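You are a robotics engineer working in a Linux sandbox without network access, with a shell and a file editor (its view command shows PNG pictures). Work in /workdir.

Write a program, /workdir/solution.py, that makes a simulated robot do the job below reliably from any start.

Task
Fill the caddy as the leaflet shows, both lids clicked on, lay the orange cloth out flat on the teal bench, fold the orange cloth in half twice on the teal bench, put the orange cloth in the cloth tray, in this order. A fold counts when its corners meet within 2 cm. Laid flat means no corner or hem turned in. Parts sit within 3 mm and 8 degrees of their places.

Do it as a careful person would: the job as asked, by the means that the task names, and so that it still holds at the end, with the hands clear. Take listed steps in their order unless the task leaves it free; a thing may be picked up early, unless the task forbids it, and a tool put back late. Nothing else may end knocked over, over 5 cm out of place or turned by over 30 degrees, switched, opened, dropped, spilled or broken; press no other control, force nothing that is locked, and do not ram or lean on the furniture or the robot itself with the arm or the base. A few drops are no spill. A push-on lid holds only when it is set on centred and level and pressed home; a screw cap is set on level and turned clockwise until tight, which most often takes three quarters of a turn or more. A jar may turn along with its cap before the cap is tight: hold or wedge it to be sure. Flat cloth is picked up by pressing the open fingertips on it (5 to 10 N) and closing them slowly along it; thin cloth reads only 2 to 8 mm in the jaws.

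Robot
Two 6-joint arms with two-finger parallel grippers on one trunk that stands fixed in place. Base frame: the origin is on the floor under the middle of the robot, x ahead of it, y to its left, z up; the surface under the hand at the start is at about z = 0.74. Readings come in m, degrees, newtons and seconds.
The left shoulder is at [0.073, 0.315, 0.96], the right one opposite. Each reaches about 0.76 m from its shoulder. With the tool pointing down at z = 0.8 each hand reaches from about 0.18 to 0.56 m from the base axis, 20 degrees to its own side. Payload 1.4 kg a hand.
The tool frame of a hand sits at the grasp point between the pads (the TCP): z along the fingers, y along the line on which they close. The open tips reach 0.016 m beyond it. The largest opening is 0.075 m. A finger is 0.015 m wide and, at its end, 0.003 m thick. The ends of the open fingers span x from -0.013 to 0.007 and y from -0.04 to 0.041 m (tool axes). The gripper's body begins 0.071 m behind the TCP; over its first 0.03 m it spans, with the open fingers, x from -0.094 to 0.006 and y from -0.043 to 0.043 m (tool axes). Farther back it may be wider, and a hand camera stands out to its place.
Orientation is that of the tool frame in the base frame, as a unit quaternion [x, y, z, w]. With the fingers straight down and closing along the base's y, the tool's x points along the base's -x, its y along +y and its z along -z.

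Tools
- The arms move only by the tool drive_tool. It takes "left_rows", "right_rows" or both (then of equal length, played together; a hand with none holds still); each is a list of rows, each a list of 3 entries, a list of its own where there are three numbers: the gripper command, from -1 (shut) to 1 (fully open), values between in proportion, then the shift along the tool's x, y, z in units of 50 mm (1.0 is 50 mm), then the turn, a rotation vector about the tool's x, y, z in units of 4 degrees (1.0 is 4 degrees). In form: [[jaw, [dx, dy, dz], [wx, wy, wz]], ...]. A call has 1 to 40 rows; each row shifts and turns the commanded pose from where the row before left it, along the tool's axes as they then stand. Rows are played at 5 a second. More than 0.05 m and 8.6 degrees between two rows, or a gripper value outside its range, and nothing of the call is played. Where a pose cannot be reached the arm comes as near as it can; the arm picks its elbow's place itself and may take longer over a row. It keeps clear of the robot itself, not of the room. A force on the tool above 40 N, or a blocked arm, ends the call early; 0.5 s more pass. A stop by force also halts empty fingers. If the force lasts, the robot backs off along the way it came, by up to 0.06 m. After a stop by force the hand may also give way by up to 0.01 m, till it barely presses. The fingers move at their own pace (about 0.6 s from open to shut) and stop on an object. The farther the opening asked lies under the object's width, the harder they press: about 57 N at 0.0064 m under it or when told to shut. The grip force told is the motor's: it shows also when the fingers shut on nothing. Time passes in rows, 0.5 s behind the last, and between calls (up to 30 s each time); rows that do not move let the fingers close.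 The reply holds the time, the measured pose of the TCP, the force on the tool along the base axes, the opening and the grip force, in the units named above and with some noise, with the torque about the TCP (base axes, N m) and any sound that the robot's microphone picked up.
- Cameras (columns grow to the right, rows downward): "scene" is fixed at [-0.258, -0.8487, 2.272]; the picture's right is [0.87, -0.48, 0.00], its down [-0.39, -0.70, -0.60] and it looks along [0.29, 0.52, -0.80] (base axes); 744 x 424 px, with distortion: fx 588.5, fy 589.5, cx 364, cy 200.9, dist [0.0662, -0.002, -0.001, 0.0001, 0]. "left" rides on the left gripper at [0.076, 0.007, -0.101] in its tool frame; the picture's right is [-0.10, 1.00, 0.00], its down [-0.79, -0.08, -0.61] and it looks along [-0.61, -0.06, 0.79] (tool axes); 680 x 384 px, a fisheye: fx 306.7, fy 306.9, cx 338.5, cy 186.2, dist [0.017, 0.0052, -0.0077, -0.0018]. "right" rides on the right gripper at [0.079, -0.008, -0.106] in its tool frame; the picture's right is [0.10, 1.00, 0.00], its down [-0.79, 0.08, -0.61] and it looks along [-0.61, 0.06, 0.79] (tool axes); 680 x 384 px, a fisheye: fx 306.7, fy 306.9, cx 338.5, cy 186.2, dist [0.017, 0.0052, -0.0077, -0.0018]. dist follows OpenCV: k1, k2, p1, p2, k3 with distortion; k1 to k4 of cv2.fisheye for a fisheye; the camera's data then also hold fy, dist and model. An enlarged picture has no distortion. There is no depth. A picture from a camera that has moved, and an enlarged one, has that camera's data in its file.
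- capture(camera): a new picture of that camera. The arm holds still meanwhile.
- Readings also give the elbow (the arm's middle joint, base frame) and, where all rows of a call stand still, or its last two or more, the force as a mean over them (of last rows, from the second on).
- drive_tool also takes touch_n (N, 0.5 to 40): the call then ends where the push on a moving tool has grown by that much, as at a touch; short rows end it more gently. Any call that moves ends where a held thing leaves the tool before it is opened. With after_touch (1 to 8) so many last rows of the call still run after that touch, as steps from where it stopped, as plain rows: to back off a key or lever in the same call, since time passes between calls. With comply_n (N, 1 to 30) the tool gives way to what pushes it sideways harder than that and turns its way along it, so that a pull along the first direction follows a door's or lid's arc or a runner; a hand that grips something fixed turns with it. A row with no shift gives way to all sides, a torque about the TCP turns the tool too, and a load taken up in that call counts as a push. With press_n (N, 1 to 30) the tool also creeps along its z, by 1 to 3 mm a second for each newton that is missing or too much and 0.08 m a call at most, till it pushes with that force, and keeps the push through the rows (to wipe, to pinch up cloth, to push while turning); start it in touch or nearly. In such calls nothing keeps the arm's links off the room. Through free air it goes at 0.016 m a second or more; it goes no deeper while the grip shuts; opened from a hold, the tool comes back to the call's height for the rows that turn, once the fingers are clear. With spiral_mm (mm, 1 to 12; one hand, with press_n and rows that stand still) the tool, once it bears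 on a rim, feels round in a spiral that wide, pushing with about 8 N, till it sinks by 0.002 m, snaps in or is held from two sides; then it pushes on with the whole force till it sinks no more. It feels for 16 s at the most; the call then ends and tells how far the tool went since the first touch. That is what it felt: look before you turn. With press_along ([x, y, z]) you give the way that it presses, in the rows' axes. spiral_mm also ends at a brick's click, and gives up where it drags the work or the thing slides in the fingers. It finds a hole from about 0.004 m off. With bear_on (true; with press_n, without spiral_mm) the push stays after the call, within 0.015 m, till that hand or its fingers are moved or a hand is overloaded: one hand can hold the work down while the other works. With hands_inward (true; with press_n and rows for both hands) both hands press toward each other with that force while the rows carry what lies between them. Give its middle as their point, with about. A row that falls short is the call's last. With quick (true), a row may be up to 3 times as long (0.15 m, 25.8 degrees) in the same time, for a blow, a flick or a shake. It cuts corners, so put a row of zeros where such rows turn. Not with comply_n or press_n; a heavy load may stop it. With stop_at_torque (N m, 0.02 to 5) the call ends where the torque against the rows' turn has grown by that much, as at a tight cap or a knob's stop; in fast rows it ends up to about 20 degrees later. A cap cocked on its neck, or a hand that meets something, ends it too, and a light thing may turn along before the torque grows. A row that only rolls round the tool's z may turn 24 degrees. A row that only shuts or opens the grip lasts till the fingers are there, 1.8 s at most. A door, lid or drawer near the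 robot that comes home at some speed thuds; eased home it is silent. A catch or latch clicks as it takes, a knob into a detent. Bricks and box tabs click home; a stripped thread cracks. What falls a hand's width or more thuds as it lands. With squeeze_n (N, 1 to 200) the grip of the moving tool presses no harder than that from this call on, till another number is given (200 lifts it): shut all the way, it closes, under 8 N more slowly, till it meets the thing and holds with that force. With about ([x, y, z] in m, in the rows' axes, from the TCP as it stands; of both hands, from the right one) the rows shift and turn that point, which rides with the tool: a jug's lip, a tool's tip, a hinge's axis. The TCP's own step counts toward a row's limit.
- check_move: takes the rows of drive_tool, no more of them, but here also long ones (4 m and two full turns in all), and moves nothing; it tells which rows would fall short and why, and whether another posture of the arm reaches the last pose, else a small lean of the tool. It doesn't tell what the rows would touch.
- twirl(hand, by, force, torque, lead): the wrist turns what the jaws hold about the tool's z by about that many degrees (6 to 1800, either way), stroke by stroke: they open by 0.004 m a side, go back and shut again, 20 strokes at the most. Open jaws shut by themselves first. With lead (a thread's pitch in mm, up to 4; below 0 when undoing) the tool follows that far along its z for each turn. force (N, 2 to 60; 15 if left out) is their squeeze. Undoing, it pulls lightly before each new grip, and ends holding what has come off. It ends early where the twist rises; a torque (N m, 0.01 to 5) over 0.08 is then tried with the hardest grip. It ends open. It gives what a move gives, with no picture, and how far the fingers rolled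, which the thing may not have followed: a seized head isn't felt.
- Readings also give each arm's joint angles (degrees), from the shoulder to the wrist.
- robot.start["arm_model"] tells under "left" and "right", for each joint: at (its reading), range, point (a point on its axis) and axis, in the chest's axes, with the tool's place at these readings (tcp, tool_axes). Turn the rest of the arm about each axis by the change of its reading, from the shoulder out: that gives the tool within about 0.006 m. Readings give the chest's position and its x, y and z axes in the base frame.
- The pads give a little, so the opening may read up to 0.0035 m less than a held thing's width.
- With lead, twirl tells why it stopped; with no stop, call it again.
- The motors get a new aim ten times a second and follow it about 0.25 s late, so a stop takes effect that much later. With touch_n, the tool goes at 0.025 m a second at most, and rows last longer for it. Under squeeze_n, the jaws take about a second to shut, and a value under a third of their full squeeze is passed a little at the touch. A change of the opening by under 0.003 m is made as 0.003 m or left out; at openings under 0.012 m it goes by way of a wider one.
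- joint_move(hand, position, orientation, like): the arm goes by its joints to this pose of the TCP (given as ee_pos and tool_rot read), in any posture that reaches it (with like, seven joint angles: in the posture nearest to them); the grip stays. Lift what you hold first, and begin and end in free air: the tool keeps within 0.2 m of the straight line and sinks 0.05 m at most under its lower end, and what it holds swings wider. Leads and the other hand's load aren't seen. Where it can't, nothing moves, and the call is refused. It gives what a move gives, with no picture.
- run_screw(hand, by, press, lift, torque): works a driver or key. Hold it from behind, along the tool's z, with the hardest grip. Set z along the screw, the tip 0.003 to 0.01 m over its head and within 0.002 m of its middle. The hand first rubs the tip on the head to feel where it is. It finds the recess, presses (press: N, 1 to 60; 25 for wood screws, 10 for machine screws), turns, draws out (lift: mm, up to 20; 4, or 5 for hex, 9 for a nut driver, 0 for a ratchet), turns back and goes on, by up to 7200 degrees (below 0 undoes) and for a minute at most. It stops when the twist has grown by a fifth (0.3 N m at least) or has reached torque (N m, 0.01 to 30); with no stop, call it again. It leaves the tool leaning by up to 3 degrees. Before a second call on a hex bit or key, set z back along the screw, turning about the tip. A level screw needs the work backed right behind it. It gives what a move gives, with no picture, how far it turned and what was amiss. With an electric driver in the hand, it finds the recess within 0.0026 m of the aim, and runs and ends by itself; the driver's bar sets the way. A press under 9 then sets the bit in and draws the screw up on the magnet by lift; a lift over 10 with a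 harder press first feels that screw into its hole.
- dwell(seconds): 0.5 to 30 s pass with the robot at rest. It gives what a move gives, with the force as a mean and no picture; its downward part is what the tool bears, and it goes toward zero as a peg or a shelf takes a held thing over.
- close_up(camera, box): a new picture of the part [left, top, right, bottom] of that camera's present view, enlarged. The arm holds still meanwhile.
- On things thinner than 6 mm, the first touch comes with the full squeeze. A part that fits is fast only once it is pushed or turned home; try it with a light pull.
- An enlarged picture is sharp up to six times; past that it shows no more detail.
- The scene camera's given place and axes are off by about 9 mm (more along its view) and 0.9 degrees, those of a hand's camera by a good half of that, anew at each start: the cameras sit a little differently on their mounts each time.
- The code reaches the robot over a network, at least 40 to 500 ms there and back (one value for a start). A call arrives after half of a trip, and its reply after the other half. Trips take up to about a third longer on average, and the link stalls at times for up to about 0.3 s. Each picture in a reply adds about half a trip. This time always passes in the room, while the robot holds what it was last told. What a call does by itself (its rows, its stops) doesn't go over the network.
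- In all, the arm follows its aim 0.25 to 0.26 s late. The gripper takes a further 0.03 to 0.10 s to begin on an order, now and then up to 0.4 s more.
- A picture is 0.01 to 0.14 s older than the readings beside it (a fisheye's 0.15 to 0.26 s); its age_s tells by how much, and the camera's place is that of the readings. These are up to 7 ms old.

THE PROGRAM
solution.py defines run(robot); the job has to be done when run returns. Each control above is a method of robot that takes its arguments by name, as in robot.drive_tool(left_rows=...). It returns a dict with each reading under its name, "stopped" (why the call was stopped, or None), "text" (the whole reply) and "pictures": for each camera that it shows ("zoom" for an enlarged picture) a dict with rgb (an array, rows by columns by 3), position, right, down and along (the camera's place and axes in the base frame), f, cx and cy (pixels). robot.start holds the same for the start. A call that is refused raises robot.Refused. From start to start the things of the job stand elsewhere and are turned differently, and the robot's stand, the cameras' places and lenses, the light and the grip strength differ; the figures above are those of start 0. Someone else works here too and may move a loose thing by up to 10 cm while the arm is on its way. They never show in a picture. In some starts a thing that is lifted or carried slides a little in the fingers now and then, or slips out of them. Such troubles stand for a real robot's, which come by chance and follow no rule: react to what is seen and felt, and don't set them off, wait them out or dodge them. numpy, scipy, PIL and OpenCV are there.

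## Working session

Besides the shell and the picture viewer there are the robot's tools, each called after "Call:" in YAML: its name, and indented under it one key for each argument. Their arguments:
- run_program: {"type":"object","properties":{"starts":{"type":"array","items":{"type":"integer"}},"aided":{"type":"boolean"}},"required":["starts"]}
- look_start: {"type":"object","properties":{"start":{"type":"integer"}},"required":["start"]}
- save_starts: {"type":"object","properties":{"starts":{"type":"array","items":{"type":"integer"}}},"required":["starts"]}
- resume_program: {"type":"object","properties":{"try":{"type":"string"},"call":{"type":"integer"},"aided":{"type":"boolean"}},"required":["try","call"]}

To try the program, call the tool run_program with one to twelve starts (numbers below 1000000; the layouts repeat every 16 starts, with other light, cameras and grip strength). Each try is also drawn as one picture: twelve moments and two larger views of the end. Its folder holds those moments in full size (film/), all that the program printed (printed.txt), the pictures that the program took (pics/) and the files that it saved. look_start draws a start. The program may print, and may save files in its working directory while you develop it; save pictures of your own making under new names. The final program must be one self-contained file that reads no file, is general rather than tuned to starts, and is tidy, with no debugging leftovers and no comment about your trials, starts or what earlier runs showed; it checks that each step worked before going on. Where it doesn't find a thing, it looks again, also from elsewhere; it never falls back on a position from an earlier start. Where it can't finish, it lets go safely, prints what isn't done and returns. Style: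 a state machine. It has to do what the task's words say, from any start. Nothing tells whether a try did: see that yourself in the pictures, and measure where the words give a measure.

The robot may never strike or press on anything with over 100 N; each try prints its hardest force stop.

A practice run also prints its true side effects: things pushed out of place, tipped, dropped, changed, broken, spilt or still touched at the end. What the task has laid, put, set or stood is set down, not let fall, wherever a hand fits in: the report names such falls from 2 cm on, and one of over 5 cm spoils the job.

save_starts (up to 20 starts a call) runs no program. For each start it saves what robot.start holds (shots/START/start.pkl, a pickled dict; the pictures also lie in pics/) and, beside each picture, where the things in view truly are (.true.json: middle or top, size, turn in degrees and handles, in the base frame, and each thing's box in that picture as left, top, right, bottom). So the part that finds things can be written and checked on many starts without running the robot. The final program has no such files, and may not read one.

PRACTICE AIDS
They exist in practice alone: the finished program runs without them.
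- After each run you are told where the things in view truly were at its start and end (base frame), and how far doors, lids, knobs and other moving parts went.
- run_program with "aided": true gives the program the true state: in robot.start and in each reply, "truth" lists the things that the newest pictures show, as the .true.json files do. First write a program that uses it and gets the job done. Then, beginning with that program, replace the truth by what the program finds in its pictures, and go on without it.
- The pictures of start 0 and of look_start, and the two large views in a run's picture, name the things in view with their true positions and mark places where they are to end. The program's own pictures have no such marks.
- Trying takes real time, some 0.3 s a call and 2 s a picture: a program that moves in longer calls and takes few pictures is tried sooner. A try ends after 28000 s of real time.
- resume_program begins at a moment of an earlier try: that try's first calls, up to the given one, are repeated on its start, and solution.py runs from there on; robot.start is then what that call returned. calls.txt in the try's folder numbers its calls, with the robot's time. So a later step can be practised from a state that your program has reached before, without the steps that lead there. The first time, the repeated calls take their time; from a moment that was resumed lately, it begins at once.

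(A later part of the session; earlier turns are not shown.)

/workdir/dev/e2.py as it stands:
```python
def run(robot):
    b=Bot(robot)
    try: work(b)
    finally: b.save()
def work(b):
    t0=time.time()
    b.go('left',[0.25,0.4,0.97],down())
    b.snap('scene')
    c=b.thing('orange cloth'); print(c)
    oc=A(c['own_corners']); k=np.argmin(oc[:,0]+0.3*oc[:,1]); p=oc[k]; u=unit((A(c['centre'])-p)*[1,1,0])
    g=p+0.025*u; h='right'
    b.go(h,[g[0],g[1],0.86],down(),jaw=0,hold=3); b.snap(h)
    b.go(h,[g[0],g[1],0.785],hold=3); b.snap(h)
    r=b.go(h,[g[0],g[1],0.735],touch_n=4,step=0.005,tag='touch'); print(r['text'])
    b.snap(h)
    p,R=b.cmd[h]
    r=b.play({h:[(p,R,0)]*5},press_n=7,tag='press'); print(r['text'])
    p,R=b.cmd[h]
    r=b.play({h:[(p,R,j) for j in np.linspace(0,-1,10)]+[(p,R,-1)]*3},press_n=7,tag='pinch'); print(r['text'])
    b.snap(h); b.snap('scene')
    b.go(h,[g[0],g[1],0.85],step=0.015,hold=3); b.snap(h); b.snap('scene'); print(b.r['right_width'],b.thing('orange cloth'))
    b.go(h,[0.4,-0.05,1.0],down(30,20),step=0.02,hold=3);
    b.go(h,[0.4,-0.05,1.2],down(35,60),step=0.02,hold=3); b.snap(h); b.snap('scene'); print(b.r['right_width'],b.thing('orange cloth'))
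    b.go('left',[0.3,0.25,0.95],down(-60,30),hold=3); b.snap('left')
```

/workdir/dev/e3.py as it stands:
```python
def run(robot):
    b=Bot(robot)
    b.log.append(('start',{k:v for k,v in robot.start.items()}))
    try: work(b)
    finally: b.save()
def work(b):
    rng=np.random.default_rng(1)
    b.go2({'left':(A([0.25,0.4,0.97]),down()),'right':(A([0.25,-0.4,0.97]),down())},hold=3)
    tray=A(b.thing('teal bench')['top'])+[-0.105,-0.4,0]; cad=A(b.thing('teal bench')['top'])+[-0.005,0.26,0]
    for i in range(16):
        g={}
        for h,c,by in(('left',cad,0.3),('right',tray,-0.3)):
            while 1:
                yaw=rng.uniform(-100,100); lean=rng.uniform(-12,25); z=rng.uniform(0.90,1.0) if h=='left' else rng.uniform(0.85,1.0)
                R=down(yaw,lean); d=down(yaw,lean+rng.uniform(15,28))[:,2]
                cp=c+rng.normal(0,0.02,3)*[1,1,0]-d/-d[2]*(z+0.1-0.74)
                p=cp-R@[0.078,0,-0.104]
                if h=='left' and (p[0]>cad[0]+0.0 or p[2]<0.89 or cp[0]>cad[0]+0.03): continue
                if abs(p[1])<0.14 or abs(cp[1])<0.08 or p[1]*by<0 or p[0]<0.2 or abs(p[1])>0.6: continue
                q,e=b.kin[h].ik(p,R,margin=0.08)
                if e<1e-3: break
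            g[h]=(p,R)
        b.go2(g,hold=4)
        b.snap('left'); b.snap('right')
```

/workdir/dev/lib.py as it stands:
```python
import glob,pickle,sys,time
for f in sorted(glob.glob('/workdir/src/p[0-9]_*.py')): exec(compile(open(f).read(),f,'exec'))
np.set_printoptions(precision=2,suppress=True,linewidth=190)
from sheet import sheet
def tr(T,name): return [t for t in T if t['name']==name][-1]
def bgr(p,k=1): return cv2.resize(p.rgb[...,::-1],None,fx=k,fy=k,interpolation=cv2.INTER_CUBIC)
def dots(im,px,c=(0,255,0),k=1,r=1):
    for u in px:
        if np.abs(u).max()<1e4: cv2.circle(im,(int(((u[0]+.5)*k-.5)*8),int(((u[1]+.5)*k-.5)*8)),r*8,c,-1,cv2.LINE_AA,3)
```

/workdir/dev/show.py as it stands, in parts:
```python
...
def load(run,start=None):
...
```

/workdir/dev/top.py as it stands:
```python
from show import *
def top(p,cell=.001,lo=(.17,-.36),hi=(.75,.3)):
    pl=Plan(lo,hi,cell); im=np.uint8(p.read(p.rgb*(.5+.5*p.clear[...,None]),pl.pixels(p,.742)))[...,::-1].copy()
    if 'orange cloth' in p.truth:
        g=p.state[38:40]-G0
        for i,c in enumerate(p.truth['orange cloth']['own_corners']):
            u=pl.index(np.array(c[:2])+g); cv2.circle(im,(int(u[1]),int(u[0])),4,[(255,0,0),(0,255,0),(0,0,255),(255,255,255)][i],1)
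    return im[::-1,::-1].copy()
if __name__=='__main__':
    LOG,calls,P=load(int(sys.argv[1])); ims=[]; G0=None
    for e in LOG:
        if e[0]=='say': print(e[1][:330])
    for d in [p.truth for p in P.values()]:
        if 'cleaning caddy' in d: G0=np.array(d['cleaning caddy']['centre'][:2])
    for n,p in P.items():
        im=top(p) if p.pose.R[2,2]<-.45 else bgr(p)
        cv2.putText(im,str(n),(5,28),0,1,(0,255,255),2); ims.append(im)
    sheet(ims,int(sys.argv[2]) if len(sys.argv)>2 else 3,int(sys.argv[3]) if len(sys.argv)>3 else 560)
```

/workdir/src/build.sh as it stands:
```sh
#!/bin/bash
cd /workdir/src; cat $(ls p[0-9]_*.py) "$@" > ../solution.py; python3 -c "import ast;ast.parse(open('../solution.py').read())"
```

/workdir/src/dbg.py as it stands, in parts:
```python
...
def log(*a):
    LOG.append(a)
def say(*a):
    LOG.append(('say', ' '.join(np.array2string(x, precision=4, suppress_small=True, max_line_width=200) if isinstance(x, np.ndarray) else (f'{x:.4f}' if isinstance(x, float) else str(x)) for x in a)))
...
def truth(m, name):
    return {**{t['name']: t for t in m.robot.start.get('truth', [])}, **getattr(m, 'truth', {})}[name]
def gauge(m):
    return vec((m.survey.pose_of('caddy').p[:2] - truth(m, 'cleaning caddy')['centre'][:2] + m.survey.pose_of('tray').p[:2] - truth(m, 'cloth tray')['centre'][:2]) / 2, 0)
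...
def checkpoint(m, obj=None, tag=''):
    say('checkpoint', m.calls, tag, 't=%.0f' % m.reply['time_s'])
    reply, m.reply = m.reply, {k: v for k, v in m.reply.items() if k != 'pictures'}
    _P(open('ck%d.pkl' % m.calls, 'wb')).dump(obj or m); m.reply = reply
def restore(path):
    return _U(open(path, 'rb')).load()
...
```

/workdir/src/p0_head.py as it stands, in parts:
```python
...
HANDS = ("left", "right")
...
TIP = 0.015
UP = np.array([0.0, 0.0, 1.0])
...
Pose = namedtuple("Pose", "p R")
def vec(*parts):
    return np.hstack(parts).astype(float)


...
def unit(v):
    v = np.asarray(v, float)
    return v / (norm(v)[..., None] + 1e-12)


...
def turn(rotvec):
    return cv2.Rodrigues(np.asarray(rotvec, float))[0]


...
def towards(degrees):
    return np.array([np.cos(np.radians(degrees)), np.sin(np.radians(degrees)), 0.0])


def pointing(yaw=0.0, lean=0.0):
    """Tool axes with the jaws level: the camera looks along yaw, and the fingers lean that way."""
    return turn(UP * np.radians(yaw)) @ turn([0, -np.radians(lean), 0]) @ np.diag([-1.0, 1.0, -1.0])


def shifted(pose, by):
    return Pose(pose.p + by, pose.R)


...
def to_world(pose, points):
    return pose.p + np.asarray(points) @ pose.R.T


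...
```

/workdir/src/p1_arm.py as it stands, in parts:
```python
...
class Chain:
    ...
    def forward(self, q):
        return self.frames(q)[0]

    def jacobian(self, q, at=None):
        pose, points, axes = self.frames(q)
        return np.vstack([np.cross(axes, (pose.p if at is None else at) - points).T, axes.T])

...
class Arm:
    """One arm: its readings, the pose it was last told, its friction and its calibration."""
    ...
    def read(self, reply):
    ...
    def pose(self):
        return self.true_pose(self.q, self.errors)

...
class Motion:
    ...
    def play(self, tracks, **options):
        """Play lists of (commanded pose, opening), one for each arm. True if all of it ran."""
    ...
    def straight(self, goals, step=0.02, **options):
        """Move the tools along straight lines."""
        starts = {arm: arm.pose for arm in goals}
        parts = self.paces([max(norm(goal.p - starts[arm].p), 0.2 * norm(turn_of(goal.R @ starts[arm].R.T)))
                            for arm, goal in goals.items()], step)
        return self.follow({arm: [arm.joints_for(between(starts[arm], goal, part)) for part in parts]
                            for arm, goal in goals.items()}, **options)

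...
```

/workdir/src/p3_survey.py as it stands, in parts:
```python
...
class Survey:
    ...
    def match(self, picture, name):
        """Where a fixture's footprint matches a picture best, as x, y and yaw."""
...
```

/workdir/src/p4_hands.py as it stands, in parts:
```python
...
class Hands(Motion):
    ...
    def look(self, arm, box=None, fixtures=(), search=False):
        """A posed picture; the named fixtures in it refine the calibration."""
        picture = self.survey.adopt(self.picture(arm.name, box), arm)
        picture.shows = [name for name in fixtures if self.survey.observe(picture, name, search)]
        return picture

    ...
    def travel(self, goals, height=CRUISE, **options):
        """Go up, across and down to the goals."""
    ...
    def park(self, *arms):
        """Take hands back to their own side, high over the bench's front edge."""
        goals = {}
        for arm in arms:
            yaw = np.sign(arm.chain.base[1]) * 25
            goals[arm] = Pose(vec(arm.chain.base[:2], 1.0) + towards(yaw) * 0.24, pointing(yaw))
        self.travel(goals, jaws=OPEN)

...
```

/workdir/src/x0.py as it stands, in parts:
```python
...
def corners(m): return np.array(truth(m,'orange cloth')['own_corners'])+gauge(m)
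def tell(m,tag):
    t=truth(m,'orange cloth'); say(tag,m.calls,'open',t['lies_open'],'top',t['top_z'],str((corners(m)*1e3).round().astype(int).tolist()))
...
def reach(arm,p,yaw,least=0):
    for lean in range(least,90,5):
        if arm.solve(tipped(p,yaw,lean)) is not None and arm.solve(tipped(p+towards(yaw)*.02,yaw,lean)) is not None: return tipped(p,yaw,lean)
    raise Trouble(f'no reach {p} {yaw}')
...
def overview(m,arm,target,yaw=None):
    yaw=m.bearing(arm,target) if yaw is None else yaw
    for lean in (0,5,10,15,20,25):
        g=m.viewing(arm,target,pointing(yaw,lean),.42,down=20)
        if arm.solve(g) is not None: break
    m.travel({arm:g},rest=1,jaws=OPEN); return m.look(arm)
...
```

View /workdir/v/a.png

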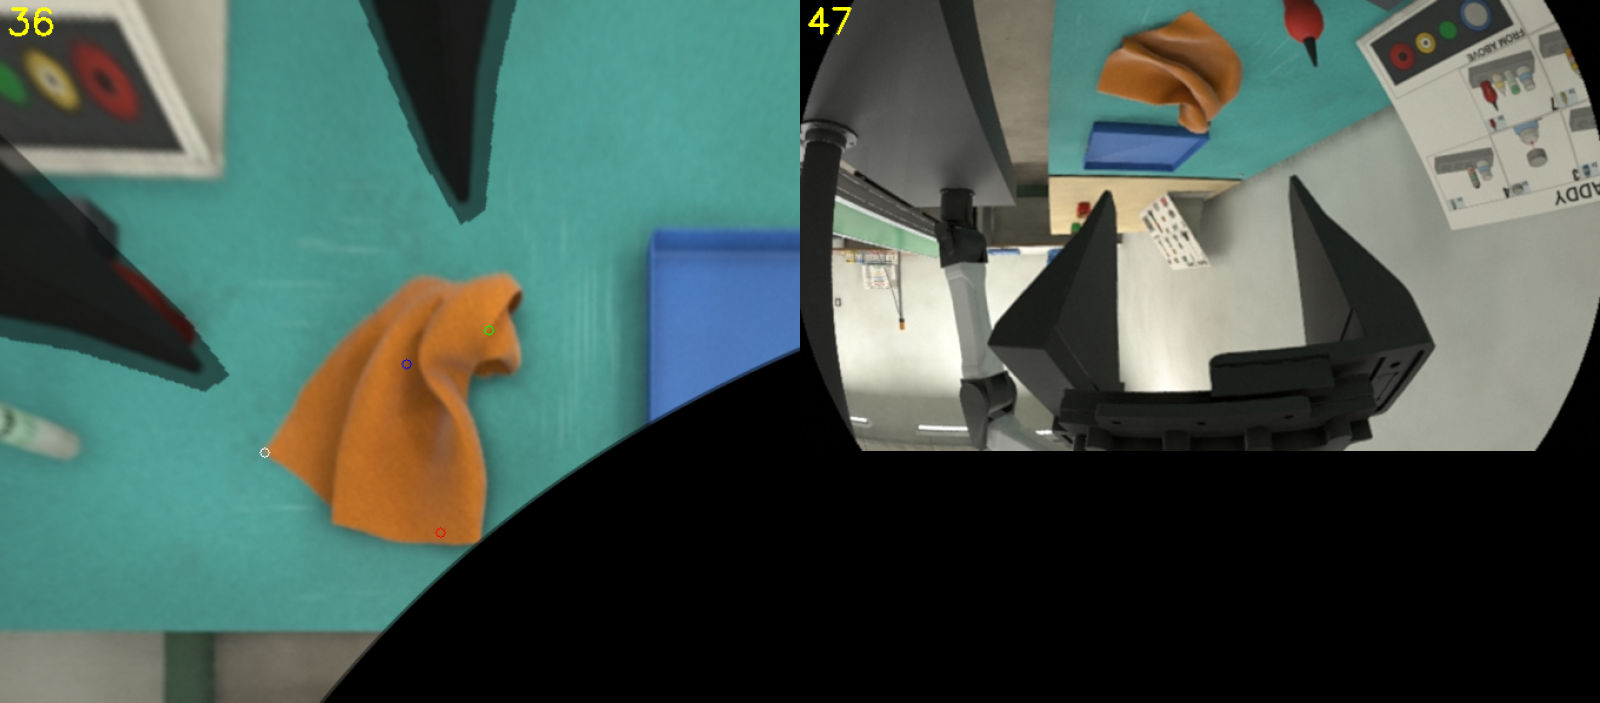

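```bash
cd /workdir; cut -c1-260 runs/004_start4/calls.txt | sed -n 1,14p; tail -8 runs/011_start2/calls.txt | cut -c1-300; grep -n -B3 -A12 "press_n" dev/e3.py | head -50; cd dev; python3 - <<'E'
from show import *
LOG,calls,P=load(11,2)
for n in (41,42,43,44):
    e=calls[n]; print(n,np.round([r[0] for r in e[3].get('right_rows',[])],2), e[4]['right_width'], e[4]['right_finger_force'])
print(calls[43][4]['text'][300:])
E
```

```text
1 1.9 s drive_tool
2 2.2 s capture
3 4.6 s drive_tool
4 4.9 s capture
5 7.1 s drive_tool
6 7.4 s capture
7 10.5 s drive_tool
8 10.8 s capture
9 12.7 s drive_tool
10 17.9 s drive_tool
11 18.2 s capture
12 18.7 s capture
13 21.7 s drive_tool
14 22.0 s capture
40 80.2 s drive_tool
41 81.2 s drive_tool
42 82.3 s drive_tool
43 86.2 s drive_tool
44 88.9 s drive_tool
45 93.3 s drive_tool
46 98.0 s drive_tool
47 98.1 s capture
41 [-0.2 -0.2] 0.0297 0.1
42 [-0.2 -0.2] 0.0297 0.1
43 [-0.2 -0.2 -0.2 -0.2 -0.2 -0.3 -0.4 -0.5 -0.6 -0.7 -0.8 -0.9 -1.  -1.  -1. ] 0.0065 0.1
44 [-0.8 -0.8 -0.8 -0.8 -0.8 -0.8 -0.8 -0.8 -0.8 -0.8] 0.0065 0.1
left_elbow: [0.0929, 0.315, 1.2238]
right_ee_pos: [0.383, 0.0783, 0.7609]
right_tool_rot: [-0.569, 0.819, 0.039, 0.055]
right_force: [0.9, 1.1, 3.2]
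right_mean force: [-1.62, -1.47, 4.86]
right_torque: [0.01, 0.04, -0.01]
right_width: 0.0065
right_finger_force: 0.1
right_joint angles: [50.3, 67.0, 0.0, 50.2, 55.7, 87.3, -19.2]
right_elbow: [0.2281, -0.0979, 1.0632]
right joints allow a turn about the tool's z of: [140.0, -100.0]
chest position: [-0.0001, 0.0, 0.96]
chest axes: [[1.0, 0.0, 0.0001], [0.0, 1.0, 0.0], [-0.0001, 0.0, 1.0]]
stopped in row 11 (right hand): the held thing left the tool; the commanded pose is now the measured one
```

```bash
cd /workdir/src; sed -i "s/if r.get('truth'): self.truth = .*/if r.get('truth'): self.truth = {**getattr(self,'truth',{}), **{t['name']: t for t in r['truth'] if 'centre' in t or 'bench' in t['name']}}/; s/{t\['name'\]: t for t in m.robot.start.get('truth', \[\])}/{t['name']: t for t in m.robot.start.get('truth', []) if 'centre' in t or 'bench' in t['name']}/" dbg.py; sed -i "s/^def gauge(m):/def gauge(m):\n    if 'centre' not in truth(m,'cloth tray'): m.truth['cloth tray']['centre']=m.truth['cloth tray']['top']/" dbg.py
cat > x1.py <<'E'
def work(robot):
    m=restore('/workdir/runs/010_start2/ck33.pkl'); L,R=m.left,m.right
    m.park(L); overview(m,R,vec(.43,-.05,.74)); tell(m,'start'); c=corners(m)
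    mid=np.array(truth(m,'orange cloth')['centre'])
    A=c[3]+unit(vec((mid-c[3])[:2],0))*.025
    g=reach(R,vec(A[:2],.744),70); m.travel({R:shifted(g,UP*.04)},height=.86,jaws=.03); m.straight({R:g},.008,rest=1)
    box=(250,70,430,250); down=list(-g.R[2])
    for op in (.03,.022,.015,.008,0):
        m.play({R:[(R.told,R.jaw+(op-R.jaw)*k) for k in (.5,1,1,1,1)]},press_n=7,press_along=down)
        say(op,m.calls,R.width,R.squeeze,(R.pose.p-g.p)*1e3,R.force,m.reply['stopped']); m.look(R,box)
    m.straight({R:shifted(g,UP*.03)}); say(R.width,m.reply['stopped']); m.look(R,box)
    m.straight({R:shifted(g,UP*.1)}); say(R.width,m.reply['stopped']); m.look(R,box); tell(m,'up'); checkpoint(m)
E
./build.sh dbg.py x0.py x1.py; sed -i 's/im=top(p) if p.pose.R\[2,2\]<-.45 else/im=top(p) if p.fisheye and p.pose.R[2,2]<-.45 and p.tool.p[2]>.88 and p.opening>.02 else/' ../dev/top.py
```

```text
(no output)
```

Call:
resume_program:
  try: "010_start2"
  call: 33
  aided: true

```text
start 2: the program ran to its end; ended at 90 s after 20 calls; force stops 0; side effects: none; picture: runs/012_start2/film.png
truly, at the start (base frame, m): blue pump dispenser middle [0.413, 0.322, 0.777], turned -68.0 degrees; white swab tube middle [0.389, 0.248, 0.779], turned -22.0 degrees; yellow cleaner dropper middle [0.452, 0.469, 0.785], turned -152.0 degrees; red dust blower middle [0.48, 0.157, 0.79], turned -32.0 degrees; steel dispenser lid middle [0.352, 0.42, 0.747], turned -159.0 degrees; green tube lid middle [0.309, 0.345, 0.747], turned 142.0 degrees; orange cloth middle [0.433, -0.058, 0.758], its own corners [[0.456, -0.034, 0.741], [0.484, -0.102, 0.741], [0.317, -0.062, 0.741], [0.383, 0.083, 0.742]], 31% lying open; teal bench top [0.54, 0.05, 0.74], turned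 -90.0 degrees; cloth tray top [0.435, -0.35, 0.744], turned -90.0 degrees; cleaning caddy middle [0.535, 0.31, 0.753], turned -90.0 degrees; cloth tray middle [0.435, -0.35, 0.752], turned -90.0 degrees; leaflet middle [0.71, 0.327, 0.873], turned -91.0 degrees
truly, at the end (base frame, m): blue pump dispenser middle [0.413, 0.322, 0.777], turned -68.0 degrees; white swab tube middle [0.389, 0.248, 0.779], turned -22.0 degrees; yellow cleaner dropper middle [0.452, 0.469, 0.785], turned -152.0 degrees; red dust blower middle [0.48, 0.157, 0.79], turned -32.0 degrees; steel dispenser lid middle [0.352, 0.42, 0.747], turned -159.0 degrees; green tube lid middle [0.309, 0.345, 0.747], turned 142.0 degrees; orange cloth middle [0.433, -0.058, 0.758], its own corners [[0.456, -0.034, 0.741], [0.484, -0.102, 0.741], [0.317, -0.062, 0.741], [0.381, 0.085, 0.742]], 31% lying open; teal bench top [0.54, 0.05, 0.74], turned -90.0 degrees; cloth tray top [0.435, -0.35, 0.744], turned -90.0 degrees; cleaning caddy middle [0.535, 0.31, 0.753], turned -90.0 degrees; leaflet middle [0.71, 0.327, 0.873], turned -91.0 degrees; cloth tray middle [0.435, -0.35, 0.752], turned -90.0 degrees
Traceback (most recent call last):
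  File "solution.py", line 948, in guarded
    try: work(robot)
         ~~~~^^^^^^^
  File "solution.py", line 990, in work
    m.straight({R:shifted(g,UP*.1)}); say(R.width,m.reply['stopped']); m.look(R,box); tell(m,'up'); checkpoint(m)
                                                                                                    ~~~~~~~~~~^^^
  File "solution.py", line 941, in checkpoint
    say('checkpoint', m.calls, tag, 't=%.0f' % m.reply['time_s'])
                                               ~~~~~~~^^^^^^^^^^
KeyError: 'time_s'
```

```bash
cd /workdir/dev; python3 top.py 12 4 400
```

```text
start 36 open 0.3100 top 0.8050 [[448, -37, 741], [476, -105, 741], [309, -65, 741], [375, 80, 742]]
0.0300 40 0.0297 0.1000 [-0.2467 -5.0848 -3.886 ] [-1.39 -1.25  4.83] None
0.0220 42 0.0215 2.3000 [-1.0461 -4.4731 -4.3002] [-2.66 -2.01  7.32] None
0.0150 44 0.0145 2.0000 [-1.0456 -4.4739 -4.4969] [-3.39 -3.23  7.47] None
0.0080 46 0.0080 0.2000 [-0.5766 -4.5084 -4.6079] [-3.03 -3.57  8.07] None
0 48 0.0000 42.1000 [-0.0852 -4.1047 -4.4415] [-2.01 -1.88  8.47] None
0.0000 None
0.0000 None
up 53 open 0.3100 top 0.8050 [[448, -37, 741], [476, -105, 741], [309, -65, 741], [373, 82, 742]]
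Traceback (most recent call last):
  File "solution.py", line 948, in guarded
    try: work(robot)
         ~~~~^^^^^^^
  File "solution.py", line 990, in work
    m.straight({R:shifted(g,UP*.1)}); say(R.width,m.reply['stopped']); m.look(R,box); tell(m,'up'); checkpoint(m)
                                                        
```

View /workdir/v/a.png

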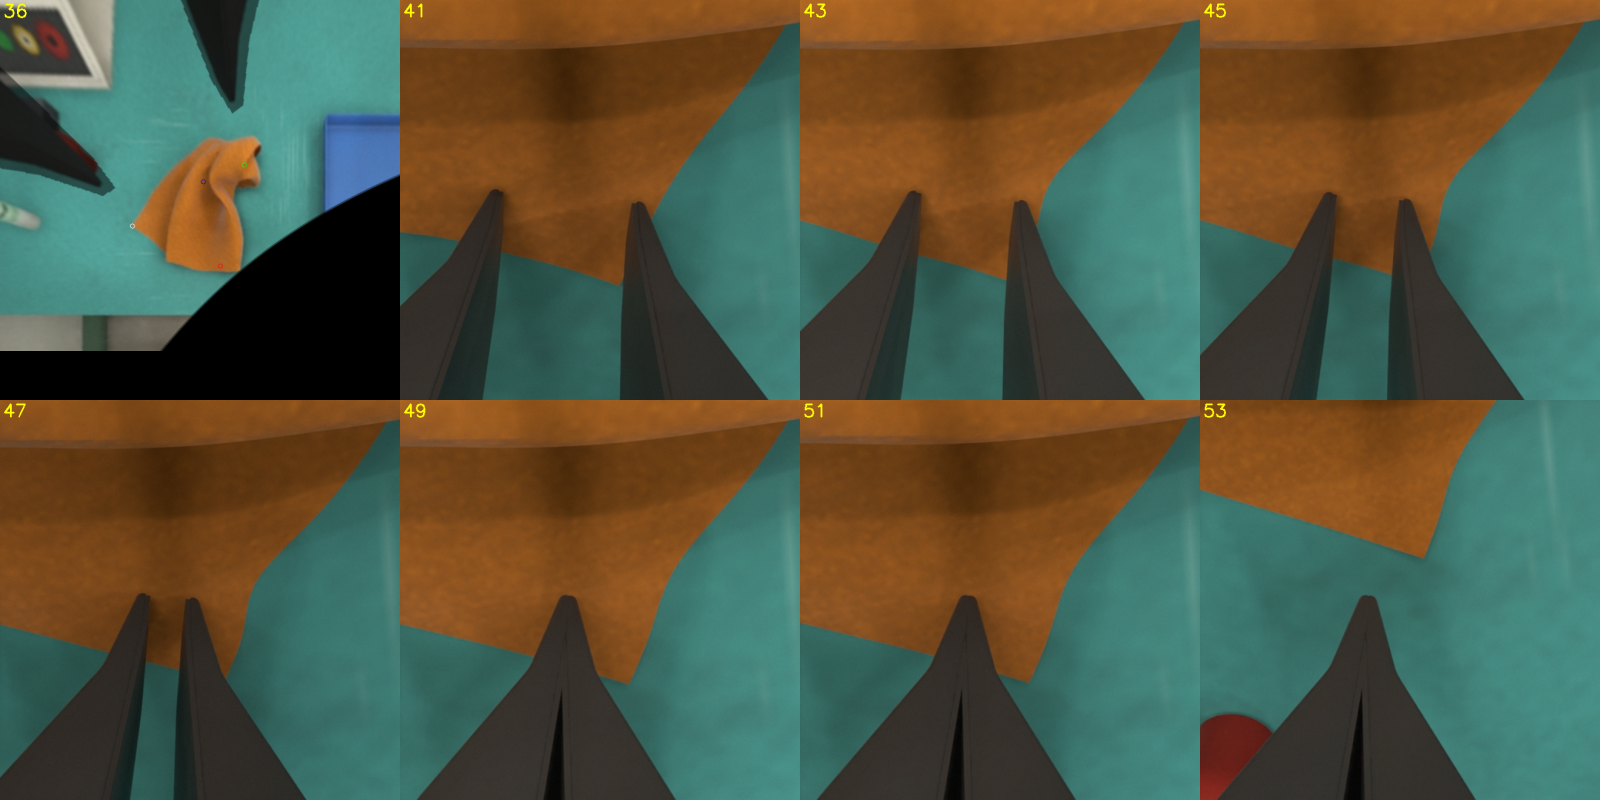

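```bash
cd /workdir/dev; python3 - <<'E'
from show import *
LOG,calls,P=load(12,2)
for n in range(47,54):
    e=calls[n]; r=e[4]; print(n,e[2],np.round([x[1] for x in e[3].get('right_rows',[])],2).tolist(), r.get('time_s'), r.get('right_ee_pos'), list(r)[:20] if n==53 else '', [p.get('age_s') for p in r['pictures'].values()], [p.get('position') for p in r['pictures'].values()])
print(calls[50][4]['text'][-400:])
E
grep -n -B8 -A8 "press_n" e2.py e4.py e1.py | cut -c1-220 | head -40
```

```text
47 close_up [] None None  [0.241] [array([ 0.36, -0.02,  0.85])]
48 drive_tool [[0.0, 0.0, 0.0], [0.0, 0.0, 0.0], [0.0, 0.0, 0.0], [0.0, 0.0, 0.0], [0.0, 0.0, 0.0]] 86.2 [0.3858, 0.0686, 0.7584]  [] []
49 close_up [] None None  [0.228] [array([ 0.36, -0.02,  0.85])]
50 drive_tool [[-0.33, 0.04, -0.59], [-0.08, 0.02, -0.34]] 87.5 [0.3848, 0.0708, 0.762]  [] []
51 close_up [] None None  [0.241] [array([ 0.36, -0.02,  0.86])]
52 drive_tool [[0.1, -0.0, 0.5], [-0.03, 0.0, -0.22], [-0.05, 0.0, -0.34], [-0.04, 0.0, -0.34], [-0.01, -0.08, -0.34], [-0.04, 0.01, -0.33], [0.14, 0.04, 0.22], [-0.01, 0.0, -0.11]] 90.0 [0.3851, 0.0678, 0.8217]  [] []
53 close_up [] None None ['stopped', 'text', '3.50 times; it has an f, cx and cy of its own', 'truth', 'pictures'] [0.228] [array([ 0.36, -0.02,  0.92])]
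[-0.57, 0.819, 0.037, 0.051]
right_force: [2.8, 3.1, -0.7]
right_torque: [-0.04, 0.0, 0.02]
right_width: 0.0
right_finger_force: 42.5
right_joint angles: [49.6, 65.9, 0.0, 51.9, 55.4, 87.3, -19.8]
right_elbow: [0.229, -0.1009, 1.0679]
right joints allow a turn about the tool's z of: [140.0, -100.0]
chest position: [-0.0001, 0.0, 0.96]
chest axes: [[1.0, 0.0, 0.0], [0.0, 1.0, 0.0], [0.0, 0.0, 1.0]]
e2.py-9-    c=b.thing('orange cloth'); print(c)
e2.py-10-    oc=A(c['own_corners']); k=np.argmin(oc[:,0]+0.3*oc[:,1]); p=oc[k]; u=unit((A(c['centre'])-p)*[1,1,0])
e2.py-11-    g=p+0.025*u; h='right'
e2.py-12-    b.go(h,[g[0],g[1],0.86],down(),jaw=0,hold=3); b.snap(h)
e2.py-13-    b.go(h,[g[0],g[1],0.785],hold=3); b.snap(h)
e2.py-14-    r=b.go(h,[g[0],g[1],0.735],touch_n=4,step=0.005,tag='touch'); print(r['text'])
e2.py-15-    b.snap(h)
e2.py-16-    p,R=b.cmd[h]
e2.py:17:    r=b.play({h:[(p,R,0)]*5},press_n=7,tag='press'); print(r['text'])
e2.py-18-    p,R=b.cmd[h]
e2.py:19:    r=b.play({h:[(p,R,j) for j in np.linspace(0,-1,10)]+[(p,R,-1)]*3},press_n=7,tag='pinch'); print(r['text'])
e2.py-20-    b.snap(h); b.snap('scene')
e2.py-21-    b.go(h,[g[0],g[1],0.85],step=0.015,hold=3); b.snap(h); b.snap('scene'); print(b.r['right_width'],b.thing('orange cloth'))
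e2.py-22-    b.go(h,[0.4,-0.05,1.0],down(30,20),step=0.02,hold=3);
e2.py-23-    b.go(h,[0.4,-0.05,1.2],down(35,60),step=0.02,hold=3); b.snap(h); b.snap('scene'); print(b.r['right_width'],b.thing('orange cloth'))
e2.py-24-    b.go('left',[0.3,0.25,0.95],down(-60,30),hold=3); b.snap('left')
```

```bash
cd /workdir/dev; cat > k1.py <<'E'
from show import *
for run,S in ((9,0),(9,2),(9,4),(9,13)):
    LOG,calls,P=load(run,S); st=LOG[0][1]; arms={h:Arm(h,st) for h in HANDS}; X={h:[] for h in HANDS}
    for n,e in calls.items():
        if e[2]!='drive_tool': continue
        r=e[4]
        for h,a in arms.items():
            a.read(r)
            for row in e[3].get(h+'_rows',[]): a.told=Pose(to_world(a.told,np.array(row[1])*.05),a.told.R@turn(np.radians(4)*np.array(row[2])))
            X[h].append(vec(a.lag,-a.chain.jacobian(a.q).T@vec(r[h+'_force'],r[h+'_torque'])))
    for h in HANDS:
        x=np.array(X[h]); k=(x[:,:6]*x[:,6:]).sum(0)/(x[:,:6]**2).sum(0); print(S,h,'K',k,'res deg',np.degrees((x[:,6:]/k-x[:,:6]).std(0)),'mean',np.degrees((x[:,6:]/k-x[:,:6]).mean(0)),'lag',np.degrees(x[:,:6].std(0)))
LOG,calls,P=load(12,2); print(calls[48][4]['text'][-350:])
E
python3 k1.py
```

```text
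0 left K [ 25.05 -17.25  64.2  -20.67   1.15   1.86] res deg [0.59 0.93 0.33 2.15 4.91 2.6 ] mean [ 0.12  0.32  0.25 -0.86  0.2   1.74] lag [0.37 1.26 1.06 0.97 0.55 0.86]
0 right K [-1.32  1.02 -2.94 10.57 -2.03  0.93] res deg [ 5.85 21.2  19.07  2.9   3.59  5.79] mean [ 2.93 -2.57  3.55 -0.   -0.47 -0.41] lag [1.21 1.35 1.17 1.19 1.18 1.47]
2 left K [ 34.8  -24.33  60.5  -51.86   1.08   4.61] res deg [0.42 0.77 0.16 0.79 5.75 1.37] mean [ 0.16  0.25 -0.01  0.08  0.13  0.54] lag [0.34 1.25 1.32 0.86 0.83 0.69]
2 right K [  5.55  -8.01  46.69 -14.98  -1.46   3.35] res deg [1.66 2.23 0.51 2.27 3.37 1.35] mean [-1.15  1.43  0.34 -0.28 -1.85 -0.11] lag [0.37 1.03 0.92 0.81 0.8  1.05]
4 left K [ 26.85 -23.78  70.19 -32.56   1.59   2.29] res deg [0.6  0.75 0.24 1.27 3.65 2.41] mean [ 0.17  0.32  0.08 -0.57  0.72  1.14] lag [0.35 1.27 1.05 0.85 0.86 0.68]
4 right K [ 17.16 -17.32  59.55 -10.56  -3.53   3.29] res deg [0.59 0.73 0.36 3.11 2.11 1.37] mean [-0.28  0.01  0.03  0.96 -0.35 -0.28] lag [0.33 0.87 0.9  0.93 0.9  0.7 ]
13 left K [ 15.44 -22.62  64.17 -39.93   3.     3.83] res deg [0.87 0.94 0.34 0.88 1.67 1.73] mean [ 0.14 -0.06  0.14 -0.23  0.57  0.5 ] lag [0.35 1.16 1.1  0.83 0.74 0.87]
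13 right K [ 16.37 -16.69  55.07   2.01  -1.9    3.74] res deg [ 0.55  0.51  0.24 16.96  4.38  1.07] mean [-0.15  0.65  0.04 -2.54  0.97 -0.51] lag [0.28 0.87 1.01 0.79 0.7  0.77]
7]
right_torque: [-0.11, 0.01, 0.05]
right_width: 0.0
right_finger_force: 42.1
right_joint angles: [49.3, 66.3, 0.0, 52.2, 55.1, 87.3, -19.8]
right_elbow: [0.23, -0.1011, 1.066]
right joints allow a turn about the tool's z of: [140.0, -100.0]
chest position: [-0.0002, 0.0, 0.96]
chest axes: [[1.0, 0.0, 0.0001], [0.0, 1.0, 0.0], [-0.0001, 0.0, 1.0]]
```

```bash
cd /workdir/src; sed -i "s/m.reply\['time_s'\]/m.reply.get('time_s',0)/" dbg.py; cat > x2.py <<'E'
def work(robot):
    m=restore('/workdir/runs/010_start2/ck33.pkl'); L,R=m.left,m.right; m.park(L)
    K=np.array([80,80,80,10,10,10.])
    for x,y,yaw,lean,roll in ((.29,-.17,0,0,0),(.6,-.2,10,30,0),(.58,-.2,60,25,25)):
        rot=turn(towards(yaw)*np.radians(roll))@pointing(yaw,lean); g=Pose(vec(x,y,.741)-rot@vec(0,0,TIP),rot)
        m.travel({R:shifted(g,UP*.03)},height=.86,jaws=0); m.straight({R:g},.005,rest=1)
        q0=R.q.copy(); base=R.q+R.lag; J=R.chain.jacobian(q0,at=to_world(R.chain.forward(q0),[0,0,TIP]))[:3]
        for F in [(0,0,0),(0,0,-4),(0,0,-8),(0,0,-12),(0,0,-16),(0,0,-20),(5,0,-20),(-5,0,-20),(0,5,-20),(0,-5,-20),(0,0,-20),(0,0,-10),(0,0,0)]:
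            m.play({R:[(R.chain.forward(base+J.T@np.array(F,float)/K),0)]*4}); r=m.reply
            tau=-R.chain.jacobian(R.q).T@vec(R.force,r['right_torque']); log('k',x,R.lag,tau)
            say(F,'dq',np.degrees(R.q-q0).round(1),'F',R.force.round(1),'tau',tau.round(2),'lag',np.degrees(R.lag).round(1),'dz %.1f'%((R.pose.p-g.p)[2]*1e3))
E
./build.sh dbg.py x0.py x2.py
```

```text
(no output)
```

Call:
resume_program:
  try: "010_start2"
  call: 33

```text
start 2: the program ran to its end; ended at 123 s after 36 calls; force stops 0; side effects: none; picture: runs/013_start2/film.png
truly, at the start (base frame, m): blue pump dispenser middle [0.413, 0.322, 0.777], turned -68.0 degrees; white swab tube middle [0.389, 0.248, 0.779], turned -22.0 degrees; yellow cleaner dropper middle [0.452, 0.469, 0.785], turned -152.0 degrees; red dust blower middle [0.48, 0.157, 0.79], turned -32.0 degrees; steel dispenser lid middle [0.352, 0.42, 0.747], turned -159.0 degrees; green tube lid middle [0.309, 0.345, 0.747], turned 142.0 degrees; orange cloth middle [0.433, -0.058, 0.758], its own corners [[0.456, -0.034, 0.741], [0.484, -0.102, 0.741], [0.317, -0.062, 0.741], [0.383, 0.083, 0.742]], 31% lying open; teal bench top [0.54, 0.05, 0.74], turned -90.0 degrees; cloth tray top [0.435, -0.35, 0.744], turned -90.0 degrees; cleaning caddy middle [0.535, 0.31, 0.753], turned -90.0 degrees; cloth tray middle [0.435, -0.35, 0.752], turned -90.0 degrees; leaflet middle [0.71, 0.327, 0.873], turned -91.0 degrees
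truly, at the end (base frame, m): blue pump dispenser middle [0.413, 0.322, 0.777], turned -68.0 degrees; white swab tube middle [0.389, 0.248, 0.779], turned -22.0 degrees; yellow cleaner dropper middle [0.452, 0.469, 0.785], turned -152.0 degrees; red dust blower middle [0.48, 0.157, 0.79], turned -32.0 degrees; steel dispenser lid middle [0.352, 0.42, 0.747], turned -159.0 degrees; green tube lid middle [0.309, 0.345, 0.747], turned 142.0 degrees; orange cloth middle [0.433, -0.058, 0.758], its own corners [[0.456, -0.034, 0.741], [0.484, -0.102, 0.741], [0.317, -0.062, 0.741], [0.383, 0.083, 0.742]], 31% lying open; teal bench top [0.54, 0.05, 0.74], turned -90.0 degrees; cloth tray top [0.435, -0.35, 0.744], turned -90.0 degrees; cloth tray middle [0.435, -0.35, 0.752], turned -90.0 degrees; cleaning caddy middle [0.535, 0.31, 0.753], turned -90.0 degrees
Traceback (most recent call last):
  File "solution.py", line 948, in guarded
    try: work(robot)
         ~~~~^^^^^^^
  File "solution.py", line 984, in work
    m.travel({R:shifted(g,UP*.03)},height=.86,jaws=0); m.straight({R:g},.005,rest=1)
    ~~~~~~~~^^^^^^^^^^^^^^^^^^^^^^^^^^^^^^^^^^^^^^^^^
  File "solution.py", line 833, in travel
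    and (not low or self.straight(goals, 0.025, **options))):
                    ~~~~~~~~~~~~~^^^^^^^^^^^^^^^^^^^^^^^^^
  File "solution.py", line 356, in straight
    return self.follow({arm: [arm.joints_for(between(starts[arm], goal, part)) for part in parts]
                              ~~~~~~~~~~~~~~^^^^^^^^^^^^^^^^^^^^^^^^^^^^^^^^^^
  File "solution.py", line 239, in joints_for
    raise Trouble(f"the {self.name} hand cannot reach {np.round(pose.p, 3)}")
<run_path>.Trouble: the right hand cannot reach [ 0.584 -0.211  0.824]
```

```bash
cd /workdir; sed 's/  */ /g' runs/013_start2/say.txt
```

```text
(0, 0, 0) dq [ 0. -0. 0. -0.1 0. -0.1] F [ 0.7 -0.4 3.1] tau [ 0.25 0.87 0.6 0.01 -0.06 -0.05] lag [ 0.4 1. 0.7 -0.7 -0.5 -0.8] dz -0.3
(0, 0, -4) dq [ 0. 0.1 0. -0.2 0. -0.5] F [ 0.6 -0.2 6.8] tau [ 0.15 1.78 1.03 -0.13 0.02 -0.03] lag [ 0.4 1.7 1. -1.3 0.1 -0.5] dz -0.7
(0, 0, -8) dq [ 0.1 0.1 0.1 -0.2 0.1 -0.4] F [ 1.9 -0.3 12. ] tau [ 0.42 3.3 2.18 -0.03 0.06 -0.09] lag [ 0.4 2.3 1.4 -1.9 0.5 -0.5] dz -1.1
(0, 0, -12) dq [ 0.1 0.2 0.1 -0.4 0.3 -0.4] F [ 1.4 -0.2 15.5] tau [ 0.33 4.16 2.51 -0.17 0.12 -0.1 ] lag [ 0.3 3. 1.7 -2.5 0.9 -0.6] dz -1.4
(0, 0, -16) dq [ 0.1 0.3 0.1 -0.4 0.3 -0.4] F [ 1.1 -0.5 18.9] tau [ 0.37 4.95 2.75 -0.38 0.22 -0.11] lag [ 0.4 3.6 2.1 -3.2 1.4 -0.6] dz -1.8
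(0, 0, -20) dq [ 0.1 0.3 0.1 -0.4 0.4 -0.4] F [ 1.5 -0.5 22.7] tau [ 0.41 5.94 3.35 -0.44 0.3 -0.08] lag [ 0.3 4.3 2.4 -3.8 1.8 -0.7] dz -2.1
(5, 0, -20) dq [-0.1 0.2 0.1 -0.6 0.6 -0.4] F [-4.3 -1.5 22.8] tau [-0.1 4.79 0.87 -1.82 0.58 -0.09] lag [ -0. 3.7 1. -10.2 3.8 -0.6] dz -2.1
(-5, 0, -20) dq [ 0.3 0.4 0.4 -0. 0.1 -0.4] F [ 4.6 -0.5 24.7] tau [ 0.81 7. 4.8 0.17 0.02 -0.06] lag [-0. 0. -0. 0. -0. -0.] dz -2.8
(0, 5, -20) dq [ 0.3 0.4 0.4 -0. 0.1 -0.4] F [ 4.7 -0.8 23.3] tau [ 0.95 6.66 4.62 0.22 0. -0.1 ] lag [-0. 0. -0. 0. -0. -0.] dz -2.8
(0, -5, -20) dq [ 0.3 0.4 0.4 -0. 0.1 -0.4] F [ 4. -0.1 23.4] tau [ 0.67 6.58 4.45 0.1 0.18 -0.12] lag [-0. 0. -0. 0. -0. -0.] dz -2.8
(0, 0, -20) dq [ 0.3 0.4 0.4 -0. 0.1 -0.4] F [ 4.3 -1.7 24.1] tau [ 1.09 6.71 4.39 0.02 -0.06 -0.06] lag [-0. 0. -0. 0. -0. -0.] dz -2.8
(0, 0, -10) dq [ 0.3 0.4 0.4 -0. 0.1 -0.5] F [ 4.9 -0.3 23.3] tau [ 0.85 6.73 4.78 0.31 0.04 -0.12] lag [-0. 0. -0. 0. -0. -0.] dz -2.8
(0, 0, 0) dq [ 0.3 0.4 0.4 -0. 0.1 -0.5] F [ 5.3 -0.7 23.3] tau [ 0.99 6.75 4.84 0.33 -0.04 -0.09] lag [-0. 0. -0. 0. -0. -0.] dz -2.8
(0, 0, 0) dq [0. 0. 0. 0. 0. 0.] F [-14. -1.8 24.3] tau [-0.41 8.61 1.24 -2.43 0.1 -0.03] lag [ -0.7 2.2 -3.9 -11.1 -2.9 2. ] dz -3.2
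(0, 0, -4) dq [-0.1 0.2 -0.1 0.1 -0.2 0.1] F [-12.5 -1.6 28. ] tau [-0.33 10.64 2.7 -1.97 0.09 -0.08] lag [-0.6 3.4 -3. -9.9 -2.7 1.9] dz -4.2
(0, 0, -8) dq [-0.1 0.6 -0.2 0.1 -0.2 0. ] F [-11.8 -1.3 31.9] tau [-0.45 12.61 3.96 -1.6 0.16 -0.05] lag [-0.6 4.4 -2.2 -8.6 -2.7 2. ] dz -7.4
(0, 0, -12) dq [-0.1 -0.4 -0.2 0.7 -0.2 0.1] F [-10.6 -1.3 33.6] tau [-0.37 14.04 5.26 -0.94 0.15 -0.01] lag [-0. 0. -0. 0. -0. -0.] dz 0.2
(0, 0, -16) dq [-0.4 1. -1.9 1.9 -1.2 0.8] F [-12.3 -2.6 26.8] tau [ 0.04 10.12 2.42 -2.08 0.01 0.1 ] lag [-0.3 6.8 1.1 -7.9 -1.7 1.2] dz -4.3
(0, 0, -20) dq [-0.6 1.5 -2.8 2.9 -1.6 0.9] F [-10.1 -2.2 30. ] tau [ 0.09 12.13 4.07 -1.46 0.01 0.07] lag [-0.1 7.6 2.8 -7.7 -1.3 1.1] dz -5.2
(5, 0, -20) dq [-0.6 1.4 -2.8 2.7 -1.5 0.9] F [-14.6 -2.4 29.7] tau [-0.27 10.99 2.33 -2.59 0.16 0.06] lag [ -0.4 7. 1.5 -14.6 -0.4 0.8] dz -4.2
(-5, 0, -20) dq [-0.4 1.7 -2.6 3.2 -1.7 1. ] F [-4.7 -1.8 30.1] tau [ 0.37 13.24 5.96 -0.17 -0.07 0.09] lag [ 0. 8.2 3.9 -0.8 -2.1 1.2] dz -7.7
(0, 5, -20) dq [-0.2 1.5 -2.8 2.9 -2.1 1. ] F [-8.7 -5.6 29.1] tau [ 1.87 11.82 4.07 -1.34 -0.69 0.26] lag [ 1.3 7.5 2.6 -9. -5.9 2.2] dz -4.8
(0, -5, -20) dq [-0.9 1.7 -3. 3.2 -1.3 0.9] F [-10.7 1.9 29.9] tau [-1.99 12.12 4.11 -1.4 0.74 -0.12] lag [-1.6 7.6 3.3 -6.6 3.6 -0.1] dz -5.5
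(0, 0, -20) dq [-0.6 1.7 -3. 3.2 -1.8 1. ] F [-8.7 -2.1 29.8] tau [ 0.17 12.24 4.44 -1.2 0.05 0.06] lag [-0.1 7.5 3.1 -7.9 -1. 1. ] dz -5.2
(0, 0, -10) dq [-0.6 1.3 -3. 3.2 -1.9 1. ] F [-11.6 -2.7 22.5] tau [ 0.21 8.26 1.59 -2.11 -0.04 0.07] lag [ -0.1 4.3 1.1 -11.1 -1. 1. ] dz -2.6
(0, 0, 0) dq [-0.7 1. -3. 3. -1.9 1.2] F [-11.6 -2.6 14.3] tau [ 0.2 4.24 -0.65 -2.54 -0.01 0.03] lag [ -0. 1.2 -0.9 -14.1 -1. 0.8] dz 0.2
Traceback (most recent call last):
 File "solution.py", line 948, in guarded
 try: work(robot)
 ~~~~^^^^^^^
 File "solution.py", line 984, in work
 m.travel({R:shifted(g,UP*.03)},height=.86,jaws=0); m.straight({R:g},.005,rest=1)
 ~~~~~~~~^^^^^^^^^^^^^^^^^^^^^^^^^^^^^^^^^^^^^^^^^
 File "solution.py", line 833, in travel
 and (not low or self.straight(goals, 0.025, **options))):
 ~~~~~~~~~~~~~^^^^^^^^^^^^^^^^^^^^^^^^^
 File "solution.py", line 356, in straight
 return self.follow({arm: [arm.joints_for(between(starts[arm], goal, part)) for part in parts]
 ~~~~~~~~~~~~~~^^^^^^^^^^^^^^^^^^^^^^^^^^^^^^^^^^
 File "solution.py", line 239, in joints_for
 raise Trouble(f"the {self.name} hand cannot reach {np.round(pose.p, 3)}")
<run_path>.Trouble: the right hand cannot reach [ 0.584 -0.211 0.824]
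```

```bash
cd /workdir/dev; python3 - <<'E'
from show import *
LOG,calls,P=load(13,2)
for n,e in calls.items():
    t=e[4]['text']; x=[l for l in t.split('\n') if not re.match(r'(time_s|left_|right_|chest|(left|right) joints allow)',l)]
    if x: print(n,len(e[3].get('right_rows',[])),e[4]['right_ee_pos'],x)
E
```

```text
45 6 [0.2901, -0.1623, 0.7529] ["right hand out of reach, approached as far as the arm can: row 3 (row 3: the arm would meet the robot's body; short by 0.007 m and 2.0 degrees)"]
46 4 [0.29, -0.1623, 0.7529] ["right hand out of reach, approached as far as the arm can: row 1 (row 1: the arm would meet the robot's body; short by 0.025 m and 3.0 degrees)"]
47 5 [0.29, -0.1623, 0.7529] ["right hand out of reach, approached as far as the arm can: row 1 (row 1: the arm would meet the robot's body; short by 0.025 m and 5.0 degrees)"]
48 4 [0.29, -0.1623, 0.7529] ["right hand out of reach, approached as far as the arm can: row 1 (row 1: the arm would meet the robot's body; short by 0.03 m and 3.0 degrees)"]
49 4 [0.29, -0.1623, 0.7529] ["right hand out of reach, approached as far as the arm can: row 1 (row 1: the arm would meet the robot's body; short by 0.017 m and 2.0 degrees)"]
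50 4 [0.29, -0.1623, 0.7529] ["right hand out of reach, approached as far as the arm can: row 1 (row 1: the arm would meet the robot's body; short by 0.004 m and 1.0 degrees)"]
58 4 [0.554, -0.2063, 0.7599] ['stops so far: 1', 'stopped in row 4 (right hand): the arm was blocked (hand on something outside); the commanded pose is now the measured one']
59 5 [0.5543, -0.206, 0.7552] ['stops so far: 1']
60 4 [0.554, -0.2063, 0.7543] ['stops so far: 1']
61 5 [0.5554, -0.2067, 0.7553] ['stops so far: 1']
62 6 [0.5506, -0.2044, 0.7516] ['stops so far: 1']
63 5 [0.5536, -0.2018, 0.7547] ['stops so far: 1']
64 5 [0.5545, -0.2099, 0.7539] ['stops so far: 1']
65 4 [0.5541, -0.2057, 0.7543] ['stops so far: 1']
66 5 [0.5551, -0.2055, 0.757] ['stops so far: 1']
67 5 [0.5571, -0.2054, 0.7599] ['stops so far: 1']
68 8 [0.557, -0.2038, 0.8483] ['stops so far: 1']
69 10 [0.5931, -0.2077, 0.874] ['stops so far: 1']
```

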